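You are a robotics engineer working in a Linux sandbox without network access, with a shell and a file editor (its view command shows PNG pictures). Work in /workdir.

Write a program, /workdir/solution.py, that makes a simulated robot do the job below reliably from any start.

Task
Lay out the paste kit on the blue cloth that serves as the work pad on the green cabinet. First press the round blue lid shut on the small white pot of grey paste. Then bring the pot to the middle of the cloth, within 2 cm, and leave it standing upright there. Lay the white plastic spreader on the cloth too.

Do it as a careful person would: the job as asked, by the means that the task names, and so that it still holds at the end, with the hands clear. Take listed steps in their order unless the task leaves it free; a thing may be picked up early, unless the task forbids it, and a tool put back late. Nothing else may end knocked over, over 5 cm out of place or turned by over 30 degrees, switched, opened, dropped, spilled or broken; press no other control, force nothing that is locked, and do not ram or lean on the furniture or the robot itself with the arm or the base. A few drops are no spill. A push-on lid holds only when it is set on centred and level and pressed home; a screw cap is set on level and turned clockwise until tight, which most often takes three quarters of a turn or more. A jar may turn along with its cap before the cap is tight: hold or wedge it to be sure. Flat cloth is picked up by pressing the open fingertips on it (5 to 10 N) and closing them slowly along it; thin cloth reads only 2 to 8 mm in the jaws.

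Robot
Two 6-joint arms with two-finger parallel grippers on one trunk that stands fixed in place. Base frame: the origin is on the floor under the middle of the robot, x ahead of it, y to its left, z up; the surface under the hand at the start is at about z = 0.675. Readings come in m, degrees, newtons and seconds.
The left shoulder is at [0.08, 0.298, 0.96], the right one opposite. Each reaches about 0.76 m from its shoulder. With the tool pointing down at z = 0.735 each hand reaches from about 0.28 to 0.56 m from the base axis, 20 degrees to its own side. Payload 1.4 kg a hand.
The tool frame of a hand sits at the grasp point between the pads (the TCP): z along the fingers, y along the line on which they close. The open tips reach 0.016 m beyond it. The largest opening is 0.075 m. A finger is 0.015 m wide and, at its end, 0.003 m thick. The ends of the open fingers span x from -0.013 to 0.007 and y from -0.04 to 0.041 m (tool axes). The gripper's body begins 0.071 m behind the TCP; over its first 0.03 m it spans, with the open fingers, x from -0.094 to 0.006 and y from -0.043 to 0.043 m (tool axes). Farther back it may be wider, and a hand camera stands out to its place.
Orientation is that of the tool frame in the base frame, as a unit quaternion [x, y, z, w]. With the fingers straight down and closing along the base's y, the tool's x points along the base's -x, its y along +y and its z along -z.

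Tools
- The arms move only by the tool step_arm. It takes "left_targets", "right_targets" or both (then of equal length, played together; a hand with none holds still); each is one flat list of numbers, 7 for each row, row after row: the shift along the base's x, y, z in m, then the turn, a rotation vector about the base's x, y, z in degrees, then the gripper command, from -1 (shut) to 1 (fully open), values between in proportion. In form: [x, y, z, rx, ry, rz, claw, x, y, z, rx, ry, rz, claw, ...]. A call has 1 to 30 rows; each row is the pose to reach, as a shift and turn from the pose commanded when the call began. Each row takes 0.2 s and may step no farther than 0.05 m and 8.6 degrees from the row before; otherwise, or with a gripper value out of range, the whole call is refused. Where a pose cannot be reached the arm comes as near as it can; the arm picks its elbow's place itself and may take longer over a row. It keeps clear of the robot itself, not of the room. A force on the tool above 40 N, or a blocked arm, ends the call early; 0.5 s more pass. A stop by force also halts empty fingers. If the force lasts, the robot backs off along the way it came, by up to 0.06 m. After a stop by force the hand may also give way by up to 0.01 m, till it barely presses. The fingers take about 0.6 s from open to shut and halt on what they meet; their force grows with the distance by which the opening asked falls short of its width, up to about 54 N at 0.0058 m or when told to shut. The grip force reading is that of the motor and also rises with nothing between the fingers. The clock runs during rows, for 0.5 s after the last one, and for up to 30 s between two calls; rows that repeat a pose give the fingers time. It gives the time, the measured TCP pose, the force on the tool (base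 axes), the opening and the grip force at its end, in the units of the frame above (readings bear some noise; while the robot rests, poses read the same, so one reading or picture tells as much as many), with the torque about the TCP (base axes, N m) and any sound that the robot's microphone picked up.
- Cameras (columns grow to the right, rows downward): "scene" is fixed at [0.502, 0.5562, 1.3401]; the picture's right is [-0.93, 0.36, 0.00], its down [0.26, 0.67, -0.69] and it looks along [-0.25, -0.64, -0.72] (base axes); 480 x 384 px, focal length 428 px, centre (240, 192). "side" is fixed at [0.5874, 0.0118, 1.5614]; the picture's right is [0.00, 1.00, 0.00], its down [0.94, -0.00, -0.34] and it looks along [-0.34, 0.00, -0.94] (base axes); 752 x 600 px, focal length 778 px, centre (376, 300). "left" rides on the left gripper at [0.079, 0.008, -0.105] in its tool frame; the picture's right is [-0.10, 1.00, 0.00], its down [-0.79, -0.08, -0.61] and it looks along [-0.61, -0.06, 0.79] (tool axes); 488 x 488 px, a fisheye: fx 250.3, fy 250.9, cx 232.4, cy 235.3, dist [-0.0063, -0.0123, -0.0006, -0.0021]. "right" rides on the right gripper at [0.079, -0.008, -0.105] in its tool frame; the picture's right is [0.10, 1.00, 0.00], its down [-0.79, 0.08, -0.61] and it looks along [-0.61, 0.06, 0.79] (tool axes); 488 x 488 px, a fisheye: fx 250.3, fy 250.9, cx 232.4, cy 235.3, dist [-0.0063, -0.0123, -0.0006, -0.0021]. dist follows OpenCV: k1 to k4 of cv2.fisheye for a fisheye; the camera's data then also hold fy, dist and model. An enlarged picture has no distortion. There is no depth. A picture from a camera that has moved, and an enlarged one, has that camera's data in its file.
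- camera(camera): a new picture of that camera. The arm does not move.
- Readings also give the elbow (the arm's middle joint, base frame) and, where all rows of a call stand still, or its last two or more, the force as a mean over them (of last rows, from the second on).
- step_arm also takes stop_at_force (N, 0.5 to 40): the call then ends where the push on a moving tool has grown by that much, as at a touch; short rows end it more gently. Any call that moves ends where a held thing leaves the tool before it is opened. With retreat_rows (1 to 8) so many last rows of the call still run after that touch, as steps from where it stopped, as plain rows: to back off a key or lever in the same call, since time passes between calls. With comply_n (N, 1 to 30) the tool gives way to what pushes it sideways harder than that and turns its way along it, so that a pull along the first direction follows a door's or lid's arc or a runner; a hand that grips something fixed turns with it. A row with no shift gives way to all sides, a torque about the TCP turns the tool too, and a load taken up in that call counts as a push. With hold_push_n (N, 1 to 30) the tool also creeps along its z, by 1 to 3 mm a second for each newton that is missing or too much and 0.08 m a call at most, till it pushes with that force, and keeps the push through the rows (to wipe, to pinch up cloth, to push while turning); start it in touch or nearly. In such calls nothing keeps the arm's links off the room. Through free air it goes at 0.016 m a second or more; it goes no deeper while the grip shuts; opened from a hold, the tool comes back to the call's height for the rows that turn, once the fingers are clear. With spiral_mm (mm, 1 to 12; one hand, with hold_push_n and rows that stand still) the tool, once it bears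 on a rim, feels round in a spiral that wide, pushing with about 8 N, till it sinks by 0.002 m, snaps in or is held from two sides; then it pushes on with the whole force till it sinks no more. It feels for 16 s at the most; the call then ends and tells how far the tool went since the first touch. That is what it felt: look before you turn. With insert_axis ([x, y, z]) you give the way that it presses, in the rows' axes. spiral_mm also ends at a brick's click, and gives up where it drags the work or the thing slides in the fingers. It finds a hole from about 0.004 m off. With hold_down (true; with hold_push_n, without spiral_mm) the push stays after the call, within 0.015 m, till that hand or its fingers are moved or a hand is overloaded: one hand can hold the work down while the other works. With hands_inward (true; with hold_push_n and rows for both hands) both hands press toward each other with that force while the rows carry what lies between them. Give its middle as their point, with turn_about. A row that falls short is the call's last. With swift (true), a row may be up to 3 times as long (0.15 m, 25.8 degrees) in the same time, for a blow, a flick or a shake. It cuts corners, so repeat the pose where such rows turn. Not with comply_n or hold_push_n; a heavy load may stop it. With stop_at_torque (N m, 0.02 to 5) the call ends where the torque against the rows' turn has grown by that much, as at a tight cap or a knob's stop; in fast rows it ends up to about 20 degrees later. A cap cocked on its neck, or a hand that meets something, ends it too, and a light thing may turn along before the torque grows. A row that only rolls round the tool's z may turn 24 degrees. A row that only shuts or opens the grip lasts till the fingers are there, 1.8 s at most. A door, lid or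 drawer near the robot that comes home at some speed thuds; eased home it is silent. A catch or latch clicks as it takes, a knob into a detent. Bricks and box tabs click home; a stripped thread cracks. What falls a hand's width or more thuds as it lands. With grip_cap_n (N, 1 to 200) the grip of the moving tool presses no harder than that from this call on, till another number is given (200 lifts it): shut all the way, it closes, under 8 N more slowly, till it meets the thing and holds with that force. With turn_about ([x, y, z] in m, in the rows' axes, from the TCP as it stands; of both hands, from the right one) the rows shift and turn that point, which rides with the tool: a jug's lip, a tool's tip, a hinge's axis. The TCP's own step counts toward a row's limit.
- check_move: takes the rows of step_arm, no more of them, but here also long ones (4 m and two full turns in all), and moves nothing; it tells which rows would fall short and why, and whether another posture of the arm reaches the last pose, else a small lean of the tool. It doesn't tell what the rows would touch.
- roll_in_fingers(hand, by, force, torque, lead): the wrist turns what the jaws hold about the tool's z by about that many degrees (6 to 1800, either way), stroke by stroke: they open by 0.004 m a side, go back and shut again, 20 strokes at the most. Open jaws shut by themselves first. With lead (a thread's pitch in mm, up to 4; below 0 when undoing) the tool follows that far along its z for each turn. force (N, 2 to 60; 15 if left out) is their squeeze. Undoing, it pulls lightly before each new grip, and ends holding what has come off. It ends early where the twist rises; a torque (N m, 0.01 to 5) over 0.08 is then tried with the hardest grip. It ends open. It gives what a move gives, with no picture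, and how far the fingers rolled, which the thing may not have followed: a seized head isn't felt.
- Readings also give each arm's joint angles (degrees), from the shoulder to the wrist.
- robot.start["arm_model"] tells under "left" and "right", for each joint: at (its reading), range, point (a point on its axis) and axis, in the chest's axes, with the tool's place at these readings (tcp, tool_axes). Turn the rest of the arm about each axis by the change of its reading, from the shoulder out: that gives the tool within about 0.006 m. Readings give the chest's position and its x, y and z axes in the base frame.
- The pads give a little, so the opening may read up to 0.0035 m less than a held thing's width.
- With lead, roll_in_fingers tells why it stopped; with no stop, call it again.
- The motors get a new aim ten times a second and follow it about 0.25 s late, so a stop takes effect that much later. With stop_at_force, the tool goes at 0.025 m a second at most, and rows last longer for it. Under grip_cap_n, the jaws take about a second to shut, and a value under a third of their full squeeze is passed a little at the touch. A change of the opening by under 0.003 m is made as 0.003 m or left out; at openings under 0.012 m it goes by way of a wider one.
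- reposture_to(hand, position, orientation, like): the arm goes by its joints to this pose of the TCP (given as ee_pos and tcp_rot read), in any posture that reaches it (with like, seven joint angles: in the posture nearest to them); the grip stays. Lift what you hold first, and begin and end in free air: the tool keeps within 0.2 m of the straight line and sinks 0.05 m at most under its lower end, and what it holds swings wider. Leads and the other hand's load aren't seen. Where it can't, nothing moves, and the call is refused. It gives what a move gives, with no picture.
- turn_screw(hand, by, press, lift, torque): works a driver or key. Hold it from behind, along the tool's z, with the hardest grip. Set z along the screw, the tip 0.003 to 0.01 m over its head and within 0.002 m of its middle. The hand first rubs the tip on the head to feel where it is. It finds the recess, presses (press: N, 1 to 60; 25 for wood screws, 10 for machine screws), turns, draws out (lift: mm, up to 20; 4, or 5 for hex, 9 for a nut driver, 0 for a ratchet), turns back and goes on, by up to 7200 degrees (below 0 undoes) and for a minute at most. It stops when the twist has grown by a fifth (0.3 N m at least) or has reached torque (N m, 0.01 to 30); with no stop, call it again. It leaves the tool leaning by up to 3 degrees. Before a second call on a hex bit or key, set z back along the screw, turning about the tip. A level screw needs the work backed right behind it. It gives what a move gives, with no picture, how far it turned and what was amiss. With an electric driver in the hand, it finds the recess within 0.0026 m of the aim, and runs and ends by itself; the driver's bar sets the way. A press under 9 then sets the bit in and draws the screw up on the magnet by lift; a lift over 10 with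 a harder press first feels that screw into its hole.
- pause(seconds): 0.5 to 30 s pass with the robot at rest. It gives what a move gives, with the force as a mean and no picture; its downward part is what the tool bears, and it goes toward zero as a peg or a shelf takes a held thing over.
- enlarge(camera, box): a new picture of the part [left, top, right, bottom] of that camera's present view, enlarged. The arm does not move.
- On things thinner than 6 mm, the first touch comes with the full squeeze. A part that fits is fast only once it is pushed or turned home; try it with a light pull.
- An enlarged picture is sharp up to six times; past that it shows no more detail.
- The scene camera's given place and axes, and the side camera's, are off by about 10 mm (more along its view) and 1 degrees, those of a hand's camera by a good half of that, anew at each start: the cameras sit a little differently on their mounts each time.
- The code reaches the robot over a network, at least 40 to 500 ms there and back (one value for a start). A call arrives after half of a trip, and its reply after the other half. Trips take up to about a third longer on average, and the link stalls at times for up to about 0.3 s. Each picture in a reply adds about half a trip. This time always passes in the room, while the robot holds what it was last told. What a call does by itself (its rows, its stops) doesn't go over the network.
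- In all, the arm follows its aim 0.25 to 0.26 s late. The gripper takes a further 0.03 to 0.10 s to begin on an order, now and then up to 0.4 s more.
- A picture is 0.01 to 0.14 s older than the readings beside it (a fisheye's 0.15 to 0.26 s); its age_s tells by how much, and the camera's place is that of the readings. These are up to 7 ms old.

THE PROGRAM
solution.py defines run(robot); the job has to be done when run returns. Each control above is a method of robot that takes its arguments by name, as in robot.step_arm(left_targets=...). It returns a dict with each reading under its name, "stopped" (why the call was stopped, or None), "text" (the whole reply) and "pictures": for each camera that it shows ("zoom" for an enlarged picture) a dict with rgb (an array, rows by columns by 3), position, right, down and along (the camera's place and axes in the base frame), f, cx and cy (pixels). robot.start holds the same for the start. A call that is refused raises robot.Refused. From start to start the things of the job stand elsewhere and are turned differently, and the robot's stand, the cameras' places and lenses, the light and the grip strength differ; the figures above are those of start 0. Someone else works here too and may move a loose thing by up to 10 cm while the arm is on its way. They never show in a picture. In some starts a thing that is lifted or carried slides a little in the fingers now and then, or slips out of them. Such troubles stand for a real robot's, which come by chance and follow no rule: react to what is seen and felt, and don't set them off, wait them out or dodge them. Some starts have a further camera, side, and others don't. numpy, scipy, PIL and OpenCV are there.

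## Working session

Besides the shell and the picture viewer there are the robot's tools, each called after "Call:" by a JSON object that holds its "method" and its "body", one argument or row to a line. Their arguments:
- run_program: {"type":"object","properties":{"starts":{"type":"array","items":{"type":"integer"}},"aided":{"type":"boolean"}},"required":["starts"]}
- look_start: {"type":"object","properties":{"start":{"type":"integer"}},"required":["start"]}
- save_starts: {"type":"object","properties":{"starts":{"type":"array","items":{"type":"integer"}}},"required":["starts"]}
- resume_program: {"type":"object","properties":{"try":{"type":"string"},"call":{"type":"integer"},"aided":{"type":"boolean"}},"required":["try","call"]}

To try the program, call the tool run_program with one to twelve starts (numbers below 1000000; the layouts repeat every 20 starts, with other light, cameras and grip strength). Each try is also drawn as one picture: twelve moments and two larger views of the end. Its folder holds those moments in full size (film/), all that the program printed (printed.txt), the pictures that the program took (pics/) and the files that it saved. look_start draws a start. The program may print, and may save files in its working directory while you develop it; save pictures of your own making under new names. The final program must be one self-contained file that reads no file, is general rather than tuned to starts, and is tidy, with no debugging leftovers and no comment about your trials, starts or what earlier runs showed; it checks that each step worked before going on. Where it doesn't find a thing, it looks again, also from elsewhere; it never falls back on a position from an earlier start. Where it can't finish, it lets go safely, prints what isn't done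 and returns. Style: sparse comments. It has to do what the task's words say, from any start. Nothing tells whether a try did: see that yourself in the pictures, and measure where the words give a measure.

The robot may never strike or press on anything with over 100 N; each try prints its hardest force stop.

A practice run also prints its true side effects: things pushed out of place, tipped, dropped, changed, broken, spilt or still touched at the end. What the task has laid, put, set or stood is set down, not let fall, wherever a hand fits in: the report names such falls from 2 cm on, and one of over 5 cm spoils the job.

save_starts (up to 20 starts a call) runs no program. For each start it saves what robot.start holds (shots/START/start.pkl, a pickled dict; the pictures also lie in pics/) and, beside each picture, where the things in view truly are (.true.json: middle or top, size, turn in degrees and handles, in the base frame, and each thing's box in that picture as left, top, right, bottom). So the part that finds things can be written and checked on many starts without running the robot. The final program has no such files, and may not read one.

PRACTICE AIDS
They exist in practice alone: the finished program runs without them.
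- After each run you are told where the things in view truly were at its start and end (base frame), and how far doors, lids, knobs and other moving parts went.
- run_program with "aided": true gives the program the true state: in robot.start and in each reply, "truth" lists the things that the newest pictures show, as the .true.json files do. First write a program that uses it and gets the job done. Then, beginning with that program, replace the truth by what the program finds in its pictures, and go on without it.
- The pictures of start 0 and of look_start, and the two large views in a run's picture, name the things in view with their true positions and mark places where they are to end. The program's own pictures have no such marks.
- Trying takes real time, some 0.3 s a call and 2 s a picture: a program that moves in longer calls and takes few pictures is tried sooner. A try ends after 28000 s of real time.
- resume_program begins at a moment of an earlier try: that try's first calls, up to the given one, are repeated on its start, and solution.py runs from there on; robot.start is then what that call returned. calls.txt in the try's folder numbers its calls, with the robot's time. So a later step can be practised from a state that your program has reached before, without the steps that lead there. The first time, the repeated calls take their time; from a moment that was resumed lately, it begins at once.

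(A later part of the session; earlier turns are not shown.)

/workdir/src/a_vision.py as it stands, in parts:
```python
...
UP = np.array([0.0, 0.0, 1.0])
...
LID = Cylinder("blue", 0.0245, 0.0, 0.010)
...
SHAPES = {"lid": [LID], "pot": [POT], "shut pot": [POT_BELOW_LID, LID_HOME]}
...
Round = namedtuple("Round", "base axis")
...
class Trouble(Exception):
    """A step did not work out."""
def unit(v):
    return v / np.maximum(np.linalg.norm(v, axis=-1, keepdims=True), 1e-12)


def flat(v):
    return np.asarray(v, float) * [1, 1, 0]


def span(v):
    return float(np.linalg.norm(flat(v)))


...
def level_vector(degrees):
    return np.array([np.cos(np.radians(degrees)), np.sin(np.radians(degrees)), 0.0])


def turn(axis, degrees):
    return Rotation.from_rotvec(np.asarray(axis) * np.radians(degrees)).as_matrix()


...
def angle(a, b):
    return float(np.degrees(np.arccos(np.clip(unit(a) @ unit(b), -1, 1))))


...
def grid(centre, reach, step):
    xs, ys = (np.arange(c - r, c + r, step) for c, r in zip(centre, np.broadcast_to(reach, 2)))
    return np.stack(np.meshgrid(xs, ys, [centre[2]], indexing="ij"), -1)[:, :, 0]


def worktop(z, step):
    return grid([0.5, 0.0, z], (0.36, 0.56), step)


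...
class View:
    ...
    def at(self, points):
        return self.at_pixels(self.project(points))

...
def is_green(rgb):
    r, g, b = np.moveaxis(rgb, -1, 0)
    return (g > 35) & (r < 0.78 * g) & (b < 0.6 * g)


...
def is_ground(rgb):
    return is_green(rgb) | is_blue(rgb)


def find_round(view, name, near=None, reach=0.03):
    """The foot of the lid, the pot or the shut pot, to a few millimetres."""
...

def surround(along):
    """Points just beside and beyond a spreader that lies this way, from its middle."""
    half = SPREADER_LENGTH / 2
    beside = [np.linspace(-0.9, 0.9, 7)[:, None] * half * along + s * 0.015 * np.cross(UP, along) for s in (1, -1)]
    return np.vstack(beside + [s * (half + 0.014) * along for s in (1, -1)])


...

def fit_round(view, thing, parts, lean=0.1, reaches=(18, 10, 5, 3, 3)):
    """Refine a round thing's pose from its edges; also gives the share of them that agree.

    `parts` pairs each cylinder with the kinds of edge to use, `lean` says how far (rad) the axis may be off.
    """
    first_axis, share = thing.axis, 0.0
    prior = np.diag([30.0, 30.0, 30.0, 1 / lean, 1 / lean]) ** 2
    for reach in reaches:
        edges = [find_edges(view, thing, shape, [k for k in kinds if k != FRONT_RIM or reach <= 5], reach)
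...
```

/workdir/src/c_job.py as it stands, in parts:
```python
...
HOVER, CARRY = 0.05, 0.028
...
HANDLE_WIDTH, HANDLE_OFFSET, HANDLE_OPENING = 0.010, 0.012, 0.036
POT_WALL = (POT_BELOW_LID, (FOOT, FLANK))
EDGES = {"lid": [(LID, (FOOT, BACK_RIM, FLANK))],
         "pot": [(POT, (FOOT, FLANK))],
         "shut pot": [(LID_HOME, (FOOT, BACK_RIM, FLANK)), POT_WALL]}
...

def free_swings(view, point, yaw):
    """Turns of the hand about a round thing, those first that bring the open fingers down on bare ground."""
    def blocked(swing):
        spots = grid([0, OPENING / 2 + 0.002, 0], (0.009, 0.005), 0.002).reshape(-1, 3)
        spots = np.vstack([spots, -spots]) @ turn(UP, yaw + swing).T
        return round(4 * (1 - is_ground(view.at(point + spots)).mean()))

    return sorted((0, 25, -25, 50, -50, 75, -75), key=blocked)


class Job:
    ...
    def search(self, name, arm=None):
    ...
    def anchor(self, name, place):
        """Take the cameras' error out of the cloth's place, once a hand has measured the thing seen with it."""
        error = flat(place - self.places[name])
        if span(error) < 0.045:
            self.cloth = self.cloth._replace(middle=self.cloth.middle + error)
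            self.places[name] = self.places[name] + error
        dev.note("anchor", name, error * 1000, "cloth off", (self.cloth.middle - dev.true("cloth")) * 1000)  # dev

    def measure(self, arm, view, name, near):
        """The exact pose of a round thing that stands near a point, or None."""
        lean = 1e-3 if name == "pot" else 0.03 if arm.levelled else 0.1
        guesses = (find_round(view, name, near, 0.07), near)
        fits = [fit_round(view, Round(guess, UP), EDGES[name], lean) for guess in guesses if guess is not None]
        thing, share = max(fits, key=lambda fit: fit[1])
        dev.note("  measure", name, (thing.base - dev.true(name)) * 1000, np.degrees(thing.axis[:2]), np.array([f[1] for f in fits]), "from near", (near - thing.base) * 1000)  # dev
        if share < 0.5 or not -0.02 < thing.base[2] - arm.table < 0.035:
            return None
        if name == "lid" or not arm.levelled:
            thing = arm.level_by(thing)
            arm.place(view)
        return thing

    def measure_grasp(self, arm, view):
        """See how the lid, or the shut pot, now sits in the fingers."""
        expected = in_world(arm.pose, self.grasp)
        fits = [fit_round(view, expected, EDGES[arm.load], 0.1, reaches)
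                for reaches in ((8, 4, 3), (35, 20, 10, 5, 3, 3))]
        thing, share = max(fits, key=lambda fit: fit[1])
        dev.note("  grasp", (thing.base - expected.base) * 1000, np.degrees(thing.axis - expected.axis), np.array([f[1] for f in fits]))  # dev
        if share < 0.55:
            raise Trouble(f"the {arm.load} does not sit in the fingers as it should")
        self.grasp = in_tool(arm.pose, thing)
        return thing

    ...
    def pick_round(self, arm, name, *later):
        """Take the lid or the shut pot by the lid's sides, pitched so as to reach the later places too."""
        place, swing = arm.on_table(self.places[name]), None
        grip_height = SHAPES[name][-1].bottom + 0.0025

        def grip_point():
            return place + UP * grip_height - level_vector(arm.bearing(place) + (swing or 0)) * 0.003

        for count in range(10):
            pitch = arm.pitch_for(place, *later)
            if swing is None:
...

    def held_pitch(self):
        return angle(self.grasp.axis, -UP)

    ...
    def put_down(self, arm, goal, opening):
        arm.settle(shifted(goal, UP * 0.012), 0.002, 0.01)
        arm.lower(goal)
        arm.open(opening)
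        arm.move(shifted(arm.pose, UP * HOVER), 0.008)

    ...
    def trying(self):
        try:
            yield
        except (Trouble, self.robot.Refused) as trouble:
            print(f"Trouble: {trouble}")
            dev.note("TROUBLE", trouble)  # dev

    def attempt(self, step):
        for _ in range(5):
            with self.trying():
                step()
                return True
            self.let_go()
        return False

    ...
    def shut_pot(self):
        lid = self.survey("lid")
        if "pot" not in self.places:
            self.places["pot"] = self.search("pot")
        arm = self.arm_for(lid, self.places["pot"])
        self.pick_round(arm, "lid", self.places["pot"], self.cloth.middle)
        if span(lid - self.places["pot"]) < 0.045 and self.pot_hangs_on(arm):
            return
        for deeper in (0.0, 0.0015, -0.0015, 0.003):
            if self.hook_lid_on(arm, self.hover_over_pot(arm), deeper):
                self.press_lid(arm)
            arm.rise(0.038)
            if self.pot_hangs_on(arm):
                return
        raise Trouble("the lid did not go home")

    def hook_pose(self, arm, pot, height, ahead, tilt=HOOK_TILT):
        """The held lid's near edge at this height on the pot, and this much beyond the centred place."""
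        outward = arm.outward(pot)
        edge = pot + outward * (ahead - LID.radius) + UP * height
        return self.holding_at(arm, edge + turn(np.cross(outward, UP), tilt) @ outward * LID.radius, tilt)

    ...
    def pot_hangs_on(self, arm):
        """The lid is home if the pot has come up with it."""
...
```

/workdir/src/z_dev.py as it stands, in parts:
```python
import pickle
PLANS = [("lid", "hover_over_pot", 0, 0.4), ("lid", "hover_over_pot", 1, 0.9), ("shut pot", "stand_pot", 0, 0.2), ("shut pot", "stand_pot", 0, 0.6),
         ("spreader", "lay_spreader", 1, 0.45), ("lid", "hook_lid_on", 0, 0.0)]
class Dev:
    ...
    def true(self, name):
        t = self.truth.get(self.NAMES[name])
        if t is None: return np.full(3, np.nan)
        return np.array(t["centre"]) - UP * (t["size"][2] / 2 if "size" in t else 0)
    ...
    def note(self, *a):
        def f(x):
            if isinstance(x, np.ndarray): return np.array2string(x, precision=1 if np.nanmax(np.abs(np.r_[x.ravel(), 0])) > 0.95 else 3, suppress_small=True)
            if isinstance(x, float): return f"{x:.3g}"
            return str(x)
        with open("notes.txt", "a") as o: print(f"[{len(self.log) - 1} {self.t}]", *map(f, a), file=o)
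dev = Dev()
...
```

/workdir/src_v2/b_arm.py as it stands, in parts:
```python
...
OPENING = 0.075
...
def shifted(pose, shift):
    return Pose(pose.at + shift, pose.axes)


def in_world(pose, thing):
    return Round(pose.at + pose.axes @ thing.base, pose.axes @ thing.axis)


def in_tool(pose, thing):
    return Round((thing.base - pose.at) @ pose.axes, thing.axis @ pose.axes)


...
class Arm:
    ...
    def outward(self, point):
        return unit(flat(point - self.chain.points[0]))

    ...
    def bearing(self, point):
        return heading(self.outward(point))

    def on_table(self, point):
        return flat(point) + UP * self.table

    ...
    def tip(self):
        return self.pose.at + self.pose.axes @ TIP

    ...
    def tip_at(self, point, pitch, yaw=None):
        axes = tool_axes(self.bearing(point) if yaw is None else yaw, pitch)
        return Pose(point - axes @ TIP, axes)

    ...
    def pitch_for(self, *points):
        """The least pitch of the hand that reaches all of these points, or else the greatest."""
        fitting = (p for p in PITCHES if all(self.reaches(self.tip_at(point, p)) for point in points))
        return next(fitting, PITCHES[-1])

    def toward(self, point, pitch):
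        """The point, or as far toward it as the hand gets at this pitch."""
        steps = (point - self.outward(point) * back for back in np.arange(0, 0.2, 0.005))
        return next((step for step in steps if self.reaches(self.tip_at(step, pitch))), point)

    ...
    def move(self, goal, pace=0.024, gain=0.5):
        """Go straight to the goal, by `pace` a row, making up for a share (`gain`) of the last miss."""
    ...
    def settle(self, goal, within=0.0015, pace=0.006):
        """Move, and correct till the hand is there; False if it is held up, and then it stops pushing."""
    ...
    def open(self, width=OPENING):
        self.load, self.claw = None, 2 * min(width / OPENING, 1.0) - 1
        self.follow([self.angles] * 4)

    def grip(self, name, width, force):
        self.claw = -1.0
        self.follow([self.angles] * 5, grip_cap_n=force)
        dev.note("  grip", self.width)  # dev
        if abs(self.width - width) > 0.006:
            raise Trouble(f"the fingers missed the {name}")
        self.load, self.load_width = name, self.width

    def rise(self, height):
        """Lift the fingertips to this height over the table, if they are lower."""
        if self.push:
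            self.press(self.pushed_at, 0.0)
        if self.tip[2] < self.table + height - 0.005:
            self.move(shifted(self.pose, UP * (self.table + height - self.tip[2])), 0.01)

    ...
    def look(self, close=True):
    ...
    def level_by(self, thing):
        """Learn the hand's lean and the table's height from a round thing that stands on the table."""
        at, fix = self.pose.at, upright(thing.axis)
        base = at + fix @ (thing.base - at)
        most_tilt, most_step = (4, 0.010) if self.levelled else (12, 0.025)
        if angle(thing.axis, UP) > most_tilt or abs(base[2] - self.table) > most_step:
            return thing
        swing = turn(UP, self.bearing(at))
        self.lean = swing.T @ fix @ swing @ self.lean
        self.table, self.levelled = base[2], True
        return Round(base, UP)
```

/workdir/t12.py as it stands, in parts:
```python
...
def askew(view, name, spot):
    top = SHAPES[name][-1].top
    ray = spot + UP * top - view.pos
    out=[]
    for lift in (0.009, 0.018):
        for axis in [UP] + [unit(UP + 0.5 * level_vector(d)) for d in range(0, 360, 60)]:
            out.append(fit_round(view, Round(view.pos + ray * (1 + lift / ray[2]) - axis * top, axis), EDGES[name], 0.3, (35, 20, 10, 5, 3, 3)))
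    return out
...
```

```bash
cd /workdir && python3 - <<'EOF'
def sub(f,a,b):
    s=open(f).read(); assert s.count(a)==1,(a,s.count(a)); open(f,'w').write(s.replace(a,b))
A,B,C='src/a_vision.py','src/b_arm.py','src/c_job.py'
sub(A,'''def surround(along):''','''def askew(view, name, foot):
    """Raised and tilted poses in which a round thing would be seen as if it stood at `foot`."""
    height = SHAPES[name][-1].top
    ray = foot + UP * height - view.pos
    axes = [UP] + [unit(UP + 0.5 * level_vector(degrees)) for degrees in range(0, 360, 60)]
    return [Round(view.pos + ray * (1 + lift / ray[2]) - axis * height, axis)
            for lift in (0.009, 0.018) for axis in axes]


def find_room(view, near):
    """The nearest place on the bare worktop with room for the lid and the open fingers."""
    spots = grid([near[0], near[1], view.table], 0.2, 0.004)
    room = 0.004 * ndimage.distance_transform_edt(np.pad(is_green(view.at(spots)), 1))[1:-1, 1:-1]
    return min(spots[room >= min(room.max(), 0.048)], key=lambda spot: span(spot - near))


def surround(along):''')
sub(A,"def fit_round(view, thing, parts, lean=0.1, reaches=(18, 10, 5, 3, 3)):","def fit_round(view, thing, parts, lean, reaches=(18, 10, 5, 3, 3)):")
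sub(B,"(4, 0.010) if self.levelled","(2, 0.010) if self.levelled")
sub(C,'''def free_swings(view, point, yaw):
    """Turns of the hand about a round thing, those first that bring the open fingers down on bare ground."""
    def blocked(swing):
        spots = grid([0, OPENING / 2 + 0.002, 0], (0.009, 0.005), 0.002).reshape(-1, 3)
        spots = np.vstack([spots, -spots]) @ turn(UP, yaw + swing).T
        return round(4 * (1 - is_ground(view.at(point + spots)).mean()))

    return sorted((0, 25, -25, 50, -50, 75, -75), key=blocked)
''','''def best_of(fits):
    return max(fits, key=lambda fit: fit[1])


def swings_around(view, thing, yaw):
    """Turns of the hand about a round thing, those first that grip it squarely and have room for the fingers."""
    def drawback(swing):
        spots = grid([0, OPENING / 2 + 0.002, 0], (0.009, 0.005), 0.002).reshape(-1, 3)
        spots = np.vstack([spots, -spots]) @ turn(UP, yaw + swing).T
        blocked = 1 - is_ground(view.at(thing.base + spots)).mean()
        return round(4 * blocked) + int(16 * abs(thing.axis @ level_vector(yaw + swing + 90)))

    return sorted((0, 25, -25, 50, -50, 75, -75), key=drawback)
''')
sub(C,'''        guesses = (find_round(view, name, near, 0.07), near)
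        fits = [fit_round(view, Round(guess, UP), EDGES[name], lean) for guess in guesses if guess is not None]
        thing, share = max(fits, key=lambda fit: fit[1])
''','''        foot = find_round(view, name, arm.on_table(near), 0.07)
        fits = [fit_round(view, Round(guess, UP), EDGES[name], lean) for guess in (foot, near) if guess is not None]
        if name != "pot" and foot is not None and best_of(fits)[1] < 0.75:
            fits += [fit_round(view, guess, EDGES[name], 0.3, FROM_AFAR) for guess in askew(view, name, foot)]
        thing, share = best_of(fits)
''')
sub(C,'''        fits = [fit_round(view, expected, EDGES[arm.load], 0.1, reaches)
                for reaches in ((8, 4, 3), (35, 20, 10, 5, 3, 3))]
        thing, share = max(fits, key=lambda fit: fit[1])
''','''        fits = [fit_round(view, expected, EDGES[arm.load], 0.1, reaches) for reaches in (FROM_NEAR, FROM_AFAR)]
        thing, share = best_of(fits)
''')
sub(C,"POT_WALL = (","FROM_NEAR, FROM_AFAR = (8, 4, 3), (35, 20, 10, 5, 3, 3)\nPOT_WALL = (")
s=open(C).read()
a=s.index("        place, swing = arm.on_table(self.places[name]), None"); b=s.index("    def held_pitch")
s=s[:a]+'''        thing, swing = Round(arm.on_table(self.places[name]), UP), None
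        grip_height = SHAPES[name][-1].bottom + 0.0025

        def grip_point():
            ahead = level_vector(arm.bearing(thing.base) + (swing or 0))
            low_side = LID.radius * abs(thing.axis @ np.cross(UP, ahead))
            return thing.base + thing.axis * grip_height - UP * low_side - ahead * 0.003

        for count in range(10):
            pitch, yaw = arm.pitch_for(thing.base, *later), arm.bearing(thing.base)
            if swing is None:
                height = HOVER if arm.mounts else HOVER + 0.012 * (count % 4)
                arm.rise(HOVER + grip_height)
                arm.move(arm.tip_at(arm.toward(grip_point() + UP * height, pitch), pitch))
            else:
                if swing:
                    arm.move(arm.tip_at(flat(grip_point()) + UP * arm.tip[2], pitch, yaw + swing))
                free = arm.settle(arm.tip_at(grip_point(), pitch, yaw + swing))
            view = arm.look()
            thing = self.measure(arm, view, name, thing.base)
            if thing is None:
                arm.rise(HOVER + grip_height)
                thing, swing = Round(arm.on_table(self.search(name, arm)), UP), None
                continue
            miss = grip_point() - arm.tip
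            dev.note("pick", name, pitch, swing, miss * 1000, "true", (dev.true(name) - arm.tip) * 1000)  # dev
            if swing is None:
                if span(miss) < 0.02 and arm.mounts:
                    swings = swings_around(view, thing, yaw)
                    swing = next((s for s in swings if arm.reaches(arm.tip_at(thing.base, pitch, yaw + s))), 0)
            elif span(miss) > 0.01:
                swing = None
            elif span(miss) < 0.0035 and (-0.002 if free else -0.006) < miss[2] < 0.002:
                self.anchor(name, thing.base)
                del self.places[name]
                base, axis = in_tool(arm.pose, thing)
                self.grasp, self.taken_from = Round(base * [1, 0, 1], axis), arm.pose
                arm.grip(name, 2 * LID.radius - 0.001, 40)
                arm.move(shifted(arm.pose, UP * CARRY), 0.01)
                return thing
        raise Trouble(f"the hand did not get to the {name}")

'''+s[b:]
open(C,'w').write(s)
sub(C,'''        self.pick_round(arm, "lid", self.places["pot"], self.cloth.middle)
        if span(lid - self.places["pot"]) < 0.045 and self.pot_hangs_on(arm):
            return
''','''        lid = self.pick_round(arm, "lid", self.places["pot"], self.cloth.middle)
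        if angle(lid.axis, UP) > 6:
            self.lay_flat(arm)
            raise Trouble("the lid lay askew")
        if lid.base[2] > arm.table + 0.008 and self.pot_hangs_on(arm):
            return
''')
sub(C,'''    def hook_pose(self''','''    def lay_flat(self, arm):
        """Set a lid that is held askew down on the bare worktop."""
        lid = in_world(arm.pose, self.grasp)
        spot = find_room(arm.look(close=False), lid.base - arm.outward(lid.base) * 0.04)
        arm.move(shifted(arm.pose, flat(spot - lid.base)), 0.015)
        self.put_down(arm, shifted(arm.pose, UP * (spot[2] + LID.radius * span(lid.axis) - lid.base[2])), OPENING)

    def hook_pose(self''')
sub(C,"for _ in range(5):\n            with self.trying():\n                step()","for _ in range(7):\n            with self.trying():\n                step()")
sub('src/z_dev.py','''PLANS = [("lid", "hover_over_pot", 0, 0.4), ("lid", "hover_over_pot", 1, 0.9), ("shut pot", "stand_pot", 0, 0.2), ("shut pot", "stand_pot", 0, 0.6),
         ("spreader", "lay_spreader", 1, 0.45), ("lid", "hook_lid_on", 0, 0.0)]''','''PLANS = [("lid", "hover_over_pot", 0, 0.6), ("lid", "hover_over_pot", 1, 0.9), ("spreader", "lay_spreader", 1, 0.25), ("lid", "hook_lid_on", 2, 0.5),
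         ("spreader", "lay_spreader", 1, 0.45), ("lid", "hook_lid_on", 0, 0.0)]''')
EOF
python3 build.py dev; grep -h cwd runs/014_start0/notes.txt
```

```text
1181 lines
[0 0.0] cwd /workdir/runs/014_start0
```

Call:
{"method": "run_program", "body": {
  "starts": [0,1,2,4,6,7,11,13],
  "aided": true
}}

```text
start 0: the program ran to its end; ended at 143 s after 82 calls; force stops 0; side effects: none; picture: runs/015_start0/film.png
truly, at the start (base frame, m): thermal paste pot middle [0.523, 0.227, 0.685], turned 37.0 degrees; microfibre cloth middle [0.451, -0.061, 0.678], its own corners [[0.286, 0.108, 0.678], [0.283, -0.215, 0.679], [0.606, -0.223, 0.678], [0.608, 0.1, 0.68]], 100% lying open; plastic paste spreader middle [0.35, 0.161, 0.678], turned 68.0 degrees; paste pot lid middle [0.44, 0.17, 0.68], turned -90.0 degrees; laptop processor middle [0.676, -0.092, 0.761], turned -90.0 degrees; top second small parts cabinet drawer middle [0.715, -0.092, 0.923], slid to 0.0 (shut 0.0, open 0.125); top left small parts cabinet drawer middle [0.715, 0.005, 0.923], slid to 0.0 (shut 0.0, open 0.125); second second small parts cabinet drawer middle [0.715, -0.092, 0.85], slid to 0.0 (shut 0.0, open 0.125); wireless card middle [0.681, 0.005, 0.761], turned -90.0 degrees; second left small parts cabinet drawer middle [0.715, 0.005, 0.85], slid to 0.0 (shut 0.0, open 0.125); top third small parts cabinet drawer middle [0.715, -0.189, 0.923], slid to 0.0 (shut 0.0, open 0.125); second third small parts cabinet drawer middle [0.715, -0.189, 0.85], slid to 0.0 (shut 0.0, open 0.125); third second small parts cabinet drawer middle [0.715, -0.092, 0.777], slid to 0.0 (shut 0.0, open 0.125); third left small parts cabinet drawer middle [0.715, 0.005,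 0.777], slid to 0.0 (shut 0.0, open 0.125); copper heat sink middle [0.635, 0.241, 0.68], turned -90.0 degrees; laptop processor middle [0.716, -0.092, 0.761], turned -90.0 degrees
truly, at the end (base frame, m): thermal paste pot middle [0.454, -0.062, 0.69], turned 5.0 degrees; microfibre cloth middle [0.451, -0.061, 0.678], its own corners [[0.287, 0.109, 0.678], [0.283, -0.215, 0.679], [0.606, -0.223, 0.678], [0.607, 0.1, 0.68]], 100% lying open; plastic paste spreader middle [0.494, 0.007, 0.683], turned 144.0 degrees; paste pot lid middle [0.454, -0.062, 0.698], turned -114.0 degrees; top right small parts cabinet drawer middle [0.715, -0.286, 0.923], slid to 0.0 (shut 0.0, open 0.125); second right small parts cabinet drawer middle [0.715, -0.286, 0.85], slid to 0.0 (shut 0.0, open 0.125); copper heat sink middle [0.635, 0.241, 0.68], turned -90.0 degrees; top third small parts cabinet drawer middle [0.715, -0.189, 0.923], slid to 0.0 (shut 0.0, open 0.125); second third small parts cabinet drawer middle [0.715, -0.189, 0.85], slid to 0.0 (shut 0.0, open 0.125); third right small parts cabinet drawer middle [0.715, -0.286, 0.777], slid to 0.0 (shut 0.0, open 0.125); third third small parts cabinet drawer middle [0.715, -0.189, 0.777], slid to 0.0 (shut 0.0, open 0.125)
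truly, parts that move: top second small parts cabinet drawer slides from 0 (shut) to 125 (open) mm: 0 at the start, 0 to 0 on the way, 0 at the end; top left small parts cabinet drawer slides from 0 (shut) to 125 (open) mm: 0 at the start, 0 to 0 on the way, 0 at the end; second second small parts cabinet drawer slides from 0 (shut) to 125 (open) mm: 0 at the start, 0 to 0 on the way, 0 at the end; second left small parts cabinet drawer slides from 0 (shut) to 125 (open) mm: 0 at the start, 0 to 0 on the way, 0 at the end; top third small parts cabinet drawer slides from 0 (shut) to 125 (open) mm: 0 at the start, 0 to 0 on the way, 0 at the end; second third small parts cabinet drawer slides from 0 (shut) to 125 (open) mm: 0 at the start, 0 to 0 on the way, 0 at the end; third second small parts cabinet drawer slides from 0 (shut) to 125 (open) mm: 0 at the start, 0 to 0 on the way, 0 at the end; third left small parts cabinet drawer slides from 0 (shut) to 125 (open) mm: 0 at the start, 0 to 0 on the way, 0 at the end
Done.

start 1: the program ran to its end; ended at 193 s after 110 calls; force stops 0; side effects: none; picture: runs/015_start1/film.png
truly, at the start (base frame, m): thermal paste pot middle [0.553, 0.172, 0.685], turned 99.0 degrees; microfibre cloth middle [0.501, -0.111, 0.678], its own corners [[0.336, 0.058, 0.678], [0.333, -0.265, 0.679], [0.656, -0.273, 0.678], [0.658, 0.05, 0.68]], 100% lying open; plastic paste spreader middle [0.362, 0.146, 0.678], turned -38.0 degrees; paste pot lid middle [0.49, 0.12, 0.68], turned -90.0 degrees; top second small parts cabinet drawer middle [0.765, -0.142, 0.923], slid to 0.0 (shut 0.0, open 0.125)
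truly, at the end (base frame, m): thermal paste pot middle [0.503, -0.107, 0.69], turned 69.0 degrees; microfibre cloth middle [0.5, -0.111, 0.678], its own corners [[0.335, 0.057, 0.678], [0.333, -0.265, 0.679], [0.656, -0.273, 0.678], [0.658, 0.049, 0.68]], 100% lying open; plastic paste spreader middle [0.415, -0.121, 0.683], turned -53.0 degrees; paste pot lid middle [0.503, -0.107, 0.698], turned -111.0 degrees; top right small parts cabinet drawer middle [0.765, -0.336, 0.923], slid to 0.0 (shut 0.0, open 0.125); second right small parts cabinet drawer middle [0.765, -0.336, 0.85], slid to 0.0 (shut 0.0, open 0.125); top third small parts cabinet drawer middle [0.765, -0.239, 0.923], slid to 0.0 (shut 0.0, open 0.125)
truly, parts that move: top second small parts cabinet drawer slides from 0 (shut) to 125 (open) mm: 0 at the start, 0 to 0 on the way, 0 at the end; top right small parts cabinet drawer slides from 0 (shut) to 125 (open) mm: 0 at the start, 0 to 0 on the way, 0 at the end; charge button slides from 0 (shut) to 2 (open) mm: -0 at the start, -0 to -0 on the way, -0 at the end; third left small parts cabinet drawer slides from 0 (shut) to 125 (open) mm: 0 at the start, 0 to 0 on the way, 0 at the end; bottom left small parts cabinet drawer slides from 0 (shut) to 125 (open) mm: 0 at the start, 0 to 0 on the way, 0 at the end; second left small parts cabinet drawer slides from 0 (shut) to 125 (open) mm: 0 at the start, 0 to 0 on the way, 0 at the end; top left small parts cabinet drawer slides from 0 (shut) to 125 (open) mm: 0 at the start, 0 to 0 on the way, 0 at the end; bottom second small parts cabinet drawer slides from 0 (shut) to 125 (open) mm: 0 at the start, 0 to 0 on the way, 0 at the end
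Trouble: the lid slipped out of the fingers
Trouble: the lid lay askew
Done.

start 2: the program ran to its end; ended at 723 s after 420 calls; force stops 0; side effects: none; picture: runs/015_start2/film.png
truly, at the start (base frame, m): thermal paste pot middle [0.478, 0.239, 0.685], turned -167.0 degrees; microfibre cloth middle [0.451, -0.061, 0.678], its own corners [[0.286, 0.108, 0.678], [0.283, -0.215, 0.679], [0.606, -0.223, 0.678], [0.608, 0.1, 0.68]], 100% lying open; plastic paste spreader middle [0.312, 0.257, 0.678], turned -127.0 degrees; paste pot lid middle [0.44, 0.17, 0.68], turned -90.0 degrees; laptop processor middle [0.676, -0.092, 0.761], turned -90.0 degrees; wireless card middle [0.681, 0.005, 0.761], turned -90.0 degrees; second second small parts cabinet drawer middle [0.715, -0.092, 0.85], slid to 0.0 (shut 0.0, open 0.125); top second small parts cabinet drawer middle [0.715, -0.092, 0.923], slid to 0.0 (shut 0.0, open 0.125); second left small parts cabinet drawer middle [0.715, 0.005, 0.85], slid to 0.0 (shut 0.0, open 0.125); top left small parts cabinet drawer middle [0.715, 0.005, 0.923], slid to 0.0 (shut 0.0, open 0.125); third second small parts cabinet drawer middle [0.715, -0.092, 0.777], slid to 0.0 (shut 0.0, open 0.125); coin cell middle [0.696, -0.175, 0.761], turned -90.0 degrees; third left small parts cabinet drawer middle [0.715, 0.005, 0.777], slid to 0.0 (shut 0.0, open 0.125); laptop processor middle [0.716, -0.092, 0.761], turned -90.0 degrees; second third small parts cabinet drawer middle [0.715, -0.189, 0.85], slid to 0.0 (shut 0.0, open 0.125); wireless card middle [0.717, 0.005, 0.761], turned -90.0 degrees
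truly, at the end (base frame, m): thermal paste pot middle [0.478, 0.239, 0.685], turned -167.0 degrees; microfibre cloth middle [0.451, -0.061, 0.678], its own corners [[0.286, 0.108, 0.678], [0.283, -0.215, 0.679], [0.606, -0.223, 0.678], [0.608, 0.1, 0.68]], 100% lying open; plastic paste spreader middle [0.312, 0.257, 0.678], turned -127.0 degrees; paste pot lid middle [0.472, 0.218, 0.693], turned -88.0 degrees; top right small parts cabinet drawer middle [0.715, -0.286, 0.923], slid to 0.0 (shut 0.0, open 0.125); second right small parts cabinet drawer middle [0.715, -0.286, 0.85], slid to 0.0 (shut 0.0, open 0.125); copper heat sink middle [0.635, 0.241, 0.68], turned -90.0 degrees; top third small parts cabinet drawer middle [0.715, -0.189, 0.923], slid to 0.0 (shut 0.0, open 0.125); second third small parts cabinet drawer middle [0.715, -0.189, 0.85], slid to 0.0 (shut 0.0, open 0.125); third right small parts cabinet drawer middle [0.715, -0.286, 0.777], slid to 0.0 (shut 0.0, open 0.125); third third small parts cabinet drawer middle [0.715, -0.189, 0.777], slid to 0.0 (shut 0.0, open 0.125)
truly, parts that move: second second small parts cabinet drawer slides from 0 (shut) to 125 (open) mm: 0 at the start, 0 to 0 on the way, 0 at the end; top second small parts cabinet drawer slides from 0 (shut) to 125 (open) mm: 0 at the start, 0 to 0 on the way, 0 at the end; second left small parts cabinet drawer slides from 0 (shut) to 125 (open) mm: 0 at the start, 0 to 0 on the way, 0 at the end; top left small parts cabinet drawer slides from 0 (shut) to 125 (open) mm: 0 at the start, 0 to 0 on the way, 0 at the end; third second small parts cabinet drawer slides from 0 (shut) to 125 (open) mm: 0 at the start, 0 to 0 on the way, 0 at the end; third left small parts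 cabinet drawer slides from 0 (shut) to 125 (open) mm: 0 at the start, 0 to 0 on the way, 0 at the end; second third small parts cabinet drawer slides from 0 (shut) to 125 (open) mm: 0 at the start, 0 to 0 on the way, 0 at the end; top right small parts cabinet drawer slides from 0 (shut) to 125 (open) mm: 0 at the start, 0 to 0 on the way, 0 at the end
Trouble: the lid slipped out of the fingers
Trouble: the hand did not get to the lid
Trouble: the hand did not get to the lid
Trouble: the hand did not get to the lid
Trouble: the hand did not get to the lid
Trouble: the hand did not get to the lid
Trouble: the hand did not get to the lid
Not done: press the lid shut; stand the pot on the middle of the cloth; lay the spreader on the cloth; check the pot's place

start 4: the program ran to its end; ended at 208 s after 141 calls; force stops 0; side effects: none; picture: runs/015_start4/film.png
truly, at the start (base frame, m): thermal paste pot middle [0.611, 0.115, 0.685], turned 58.0 degrees; microfibre cloth middle [0.551, -0.161, 0.678], its own corners [[0.386, 0.008, 0.678], [0.383, -0.315, 0.679], [0.706, -0.323, 0.678], [0.708, 0.0, 0.68]], 100% lying open; plastic paste spreader middle [0.402, 0.115, 0.678], turned -101.0 degrees; paste pot lid middle [0.54, 0.07, 0.68], turned -90.0 degrees; copper heat sink middle [0.735, 0.141, 0.68], turned -90.0 degrees
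truly, at the end (base frame, m): thermal paste pot middle [0.552, -0.156, 0.69], turned 28.0 degrees; microfibre cloth middle [0.55, -0.161, 0.678], its own corners [[0.386, 0.008, 0.678], [0.383, -0.315, 0.679], [0.706, -0.323, 0.678], [0.707, 0.0, 0.68]], 100% lying open; plastic paste spreader middle [0.468, -0.05, 0.683], turned -39.0 degrees; paste pot lid middle [0.552, -0.156, 0.698], turned -101.0 degrees
truly, parts that move: charge button slides from 0 (shut) to 2 (open) mm: -0 at the start, -0 to -0 on the way, -0 at the end; third left small parts cabinet drawer slides from 0 (shut) to 125 (open) mm: 0 at the start, 0 to 0 on the way, 0 at the end; bottom left small parts cabinet drawer slides from 0 (shut) to 125 (open) mm: 0 at the start, 0 to 0 on the way, 0 at the end; second left small parts cabinet drawer slides from 0 (shut) to 125 (open) mm: 0 at the start, 0 to 0 on the way, 0 at the end; top left small parts cabinet drawer slides from 0 (shut) to 125 (open) mm: 0 at the start, 0 to 0 on the way, 0 at the end; bottom second small parts cabinet drawer slides from 0 (shut) to 125 (open) mm: 0 at the start, 0 to 0 on the way, 0 at the end; green cabinet left door turns from 0 (shut) to 100 (open) degrees: 0 at the start, 0 to 0 on the way, 0 at the end; third second small parts cabinet drawer slides from 0 (shut) to 125 (open) mm: 0 at the start, 0 to 0 on the way, 0 at the end
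Trouble: the lid slipped out of the fingers
Trouble: the lid lay askew
Done.

start 6: the program ran to its end; ended at 286 s after 139 calls; force stops 0; side effects: none; picture: runs/015_start6/film.png
truly, at the start (base frame, m): thermal paste pot middle [0.62, 0.179, 0.685], turned -65.0 degrees; microfibre cloth middle [0.551, -0.111, 0.678], its own corners [[0.386, 0.058, 0.678], [0.383, -0.265, 0.679], [0.706, -0.273, 0.678], [0.708, 0.05, 0.68]], 100% lying open; plastic paste spreader middle [0.418, 0.17, 0.678], turned -101.0 degrees; paste pot lid middle [0.54, 0.12, 0.68], turned -90.0 degrees
truly, at the end (base frame, m): thermal paste pot middle [0.548, -0.11, 0.69], turned -94.0 degrees; microfibre cloth middle [0.55, -0.111, 0.678], its own corners [[0.386, 0.059, 0.678], [0.383, -0.265, 0.679], [0.706, -0.273, 0.678], [0.706, 0.05, 0.68]], 100% lying open; plastic paste spreader middle [0.524, -0.007, 0.683], turned -30.0 degrees; paste pot lid middle [0.548, -0.11, 0.698], turned -110.0 degrees
truly, parts that move: charge button slides from 0 (shut) to 2 (open) mm: -0 at the start, -0 to -0 on the way, -0 at the end; bottom left small parts cabinet drawer slides from 0 (shut) to 125 (open) mm: 0 at the start, 0 to 0 on the way, 0 at the end; third left small parts cabinet drawer slides from 0 (shut) to 125 (open) mm: 0 at the start, 0 to 0 on the way, 0 at the end; second left small parts cabinet drawer slides from 0 (shut) to 125 (open) mm: 0 at the start, 0 to 0 on the way, 0 at the end; top left small parts cabinet drawer slides from 0 (shut) to 125 (open) mm: 0 at the start, 0 to 0 on the way, 0 at the end; bottom second small parts cabinet drawer slides from 0 (shut) to 125 (open) mm: 0 at the start, 0 to 0 on the way,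 0 at the end; third second small parts cabinet drawer slides from 0 (shut) to 125 (open) mm: 0 at the start, 0 to 0 on the way, 0 at the end; second second small parts cabinet drawer slides from 0 (shut) to 125 (open) mm: 0 at the start, 0 to 0 on the way, 0 at the end
Trouble: the fingers missed the spreader
Trouble: the spreader slipped out of the fingers
Done.

start 7: the program ran to its end; ended at 109 s after 71 calls; force stops 0; side effects: none; picture: runs/015_start7/film.png
truly, at the start (base frame, m): thermal paste pot middle [0.519, 0.174, 0.685], turned -110.0 degrees; microfibre cloth middle [0.451, -0.111, 0.678], its own corners [[0.286, 0.058, 0.678], [0.283, -0.265, 0.679], [0.606, -0.273, 0.678], [0.608, 0.05, 0.68]], 100% lying open; plastic paste spreader middle [0.314, 0.151, 0.678], turned -152.0 degrees; paste pot lid middle [0.44, 0.12, 0.68], turned -90.0 degrees; top second small parts cabinet drawer middle [0.715, -0.142, 0.923], slid to 0.0 (shut 0.0, open 0.125); top left small parts cabinet drawer middle [0.715, -0.045, 0.923], slid to 0.0 (shut 0.0, open 0.125); laptop processor middle [0.676, -0.142, 0.761], turned -90.0 degrees; second second small parts cabinet drawer middle [0.715, -0.142, 0.85], slid to 0.0 (shut 0.0, open 0.125); top third small parts cabinet drawer middle [0.715, -0.239, 0.923], slid to 0.0 (shut 0.0, open 0.125); second left small parts cabinet drawer middle [0.715, -0.045, 0.85], slid to 0.0 (shut 0.0, open 0.125); second third small parts cabinet drawer middle [0.715, -0.239, 0.85], slid to 0.0 (shut 0.0, open 0.125); third second small parts cabinet drawer middle [0.715, -0.142, 0.777], slid to 0.0 (shut 0.0, open 0.125)
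truly, at the end (base frame, m): thermal paste pot middle [0.455, -0.107, 0.69], turned -138.0 degrees; microfibre cloth middle [0.451, -0.111, 0.678], its own corners [[0.286, 0.058, 0.678], [0.283, -0.265, 0.679], [0.606, -0.273, 0.678], [0.608, 0.05, 0.68]], 100% lying open; plastic paste spreader middle [0.503, -0.04, 0.683], turned 140.0 degrees; paste pot lid middle [0.455, -0.107, 0.698], turned -110.0 degrees; top right small parts cabinet drawer middle [0.715, -0.336, 0.923], slid to 0.0 (shut 0.0, open 0.125); second right small parts cabinet drawer middle [0.715, -0.336, 0.85], slid to 0.0 (shut 0.0, open 0.125); top third small parts cabinet drawer middle [0.715, -0.239, 0.923], slid to 0.0 (shut 0.0, open 0.125); second third small parts cabinet drawer middle [0.715, -0.239, 0.85], slid to 0.0 (shut 0.0, open 0.125); third right small parts cabinet drawer middle [0.715, -0.336, 0.777], slid to 0.0 (shut 0.0, open 0.125); copper heat sink middle [0.635, 0.191, 0.68], turned -90.0 degrees; third third small parts cabinet drawer middle [0.715, -0.239, 0.777], slid to 0.0 (shut 0.0, open 0.125); top second small parts cabinet drawer middle [0.715, -0.142, 0.923], slid to 0.0 (shut 0.0, open 0.125); second second small parts cabinet drawer middle [0.715, -0.142, 0.85], slid to 0.0 (shut 0.0, open 0.125)
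truly, parts that move: top second small parts cabinet drawer slides from 0 (shut) to 125 (open) mm: 0 at the start, 0 to 0 on the way, 0 at the end; top left small parts cabinet drawer slides from 0 (shut) to 125 (open) mm: 0 at the start, 0 to 0 on the way, 0 at the end; second second small parts cabinet drawer slides from 0 (shut) to 125 (open) mm: 0 at the start, 0 to 0 on the way, 0 at the end; top third small parts cabinet drawer slides from 0 (shut) to 125 (open) mm: 0 at the start, 0 to 0 on the way, 0 at the end; second left small parts cabinet drawer slides from 0 (shut) to 125 (open) mm: 0 at the start, 0 to 0 on the way, 0 at the end; second third small parts cabinet drawer slides from 0 (shut) to 125 (open) mm: 0 at the start, 0 to 0 on the way, 0 at the end; third second small parts cabinet drawer slides from 0 (shut) to 125 (open) mm: 0 at the start, 0 to 0 on the way, 0 at the end; top right small parts cabinet drawer slides from 0 (shut) to 125 (open) mm: 0 at the start, 0 to 0 on the way, 0 at the end
Done.

start 11: the program ran to its end; ended at 211 s after 132 calls; force stops 0; side effects: none; picture: runs/015_start11/film.png
truly, at the start (base frame, m): thermal paste pot middle [0.568, 0.16, 0.685], turned 49.0 degrees; microfibre cloth middle [0.501, -0.111, 0.678], its own corners [[0.336, 0.058, 0.678], [0.333, -0.265, 0.679], [0.656, -0.273, 0.678], [0.658, 0.05, 0.68]], 100% lying open; plastic paste spreader middle [0.395, 0.166, 0.678], turned -110.0 degrees; paste pot lid middle [0.49, 0.12, 0.68], turned -90.0 degrees; laptop processor middle [0.726, -0.142, 0.761], turned -90.0 degrees; top second small parts cabinet drawer middle [0.765, -0.142, 0.923], slid to 0.0 (shut 0.0, open 0.125); second second small parts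 cabinet drawer middle [0.765, -0.142, 0.85], slid to 0.0 (shut 0.0, open 0.125); top left small parts cabinet drawer middle [0.765, -0.045, 0.923], slid to 0.0 (shut 0.0, open 0.125); wireless card middle [0.73, -0.045, 0.761], turned -90.0 degrees; second left small parts cabinet drawer middle [0.765, -0.045, 0.85], slid to 0.0 (shut 0.0, open 0.125); top third small parts cabinet drawer middle [0.765, -0.239, 0.923], slid to 0.0 (shut 0.0, open 0.125); second third small parts cabinet drawer middle [0.765, -0.239, 0.85], slid to 0.0 (shut 0.0, open 0.125); third second small parts cabinet drawer middle [0.765, -0.142, 0.777], slid to 0.0 (shut 0.0, open 0.125); laptop processor middle [0.766, -0.142, 0.761], turned -90.0 degrees; third left small parts cabinet drawer middle [0.765, -0.045, 0.777], slid to 0.0 (shut 0.0, open 0.125); third third small parts cabinet drawer middle [0.765, -0.239, 0.777], slid to 0.0 (shut 0.0, open 0.125)
truly, at the end (base frame, m): thermal paste pot middle [0.499, -0.109, 0.69], turned 21.0 degrees; microfibre cloth middle [0.5, -0.111, 0.678], its own corners [[0.336, 0.058, 0.678], [0.333, -0.265, 0.679], [0.656, -0.273, 0.678], [0.656, 0.05, 0.68]], 100% lying open; plastic paste spreader middle [0.521, -0.007, 0.683], turned -34.0 degrees; paste pot lid middle [0.499, -0.109, 0.698], turned -106.0 degrees; top right small parts cabinet drawer middle [0.765, -0.336, 0.923], slid to 0.0 (shut 0.0, open 0.125); top third small parts cabinet drawer middle [0.765, -0.239, 0.923], slid to 0.0 (shut 0.0, open 0.125); second right small parts cabinet drawer middle [0.765, -0.336, 0.85], slid to 0.0 (shut 0.0, open 0.125)
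truly, parts that move: top second small parts cabinet drawer slides from 0 (shut) to 125 (open) mm: 0 at the start, 0 to 0 on the way, 0 at the end; second second small parts cabinet drawer slides from 0 (shut) to 125 (open) mm: 0 at the start, 0 to 0 on the way, 0 at the end; top left small parts cabinet drawer slides from 0 (shut) to 125 (open) mm: 0 at the start, 0 to 0 on the way, 0 at the end; second left small parts cabinet drawer slides from 0 (shut) to 125 (open) mm: 0 at the start, 0 to 0 on the way, 0 at the end; top third small parts cabinet drawer slides from 0 (shut) to 125 (open) mm: 0 at the start, 0 to 0 on the way, 0 at the end; second third small parts cabinet drawer slides from 0 (shut) to 125 (open) mm: 0 at the start, 0 to 0 on the way, 0 at the end; third second small parts cabinet drawer slides from 0 (shut) to 125 (open) mm: 0 at the start, 0 to 0 on the way, 0 at the end; third left small parts cabinet drawer slides from 0 (shut) to 125 (open) mm: 0 at the start, 0 to 0 on the way, 0 at the end
Trouble: the lid slipped out of the fingers
Trouble: the lid lay askew
Done.

start 13: the program ran to its end; ended at 241 s after 139 calls; force stops 0; side effects: none; picture: runs/015_start13/film.png
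truly, at the start (base frame, m): thermal paste pot middle [0.624, 0.207, 0.685], turned 126.0 degrees; microfibre cloth middle [0.551, -0.111, 0.678], its own corners [[0.386, 0.058, 0.678], [0.383, -0.265, 0.679], [0.706, -0.273, 0.678], [0.708, 0.05, 0.68]], 100% lying open; plastic paste spreader middle [0.469, 0.191, 0.678], turned -80.0 degrees; paste pot lid middle [0.54, 0.12, 0.68], turned -90.0 degrees; laptop processor middle [0.776, -0.142, 0.761], turned -90.0 degrees; top second small parts cabinet drawer middle [0.815, -0.142, 0.923], slid to 0.0 (shut 0.0, open 0.125)
truly, at the end (base frame, m): thermal paste pot middle [0.548, -0.111, 0.69], turned 94.0 degrees; microfibre cloth middle [0.55, -0.111, 0.678], its own corners [[0.386, 0.058, 0.678], [0.383, -0.265, 0.679], [0.706, -0.273, 0.678], [0.708, 0.05, 0.68]], 100% lying open; plastic paste spreader middle [0.525, 0.002, 0.683], turned -33.0 degrees; paste pot lid middle [0.548, -0.111, 0.698], turned -116.0 degrees
truly, parts that move: top second small parts cabinet drawer slides from 0 (shut) to 125 (open) mm: 0 at the start, 0 to 0 on the way, 0 at the end; charge button slides from 0 (shut) to 2 (open) mm: -0 at the start, -0 to -0 on the way, -0 at the end; third left small parts cabinet drawer slides from 0 (shut) to 125 (open) mm: 0 at the start, 0 to 0 on the way, 0 at the end; bottom left small parts cabinet drawer slides from 0 (shut) to 125 (open) mm: 0 at the start, 0 to 0 on the way, 0 at the end; second left small parts cabinet drawer slides from 0 (shut) to 125 (open) mm: 0 at the start, 0 to 0 on the way, 0 at the end; green cabinet left door turns from 0 (shut) to 100 (open) degrees: 0 at the start, 0 to 0 on the way, 0 at the end; bottom second small parts cabinet drawer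 slides from 0 (shut) to 125 (open) mm: 0 at the start, 0 to 0 on the way, 0 at the end; third second small parts cabinet drawer slides from 0 (shut) to 125 (open) mm: 0 at the start, 0 to 0 on the way, 0 at the end
Trouble: the lid slipped out of the fingers
Trouble: the lid lay askew
Done.
```

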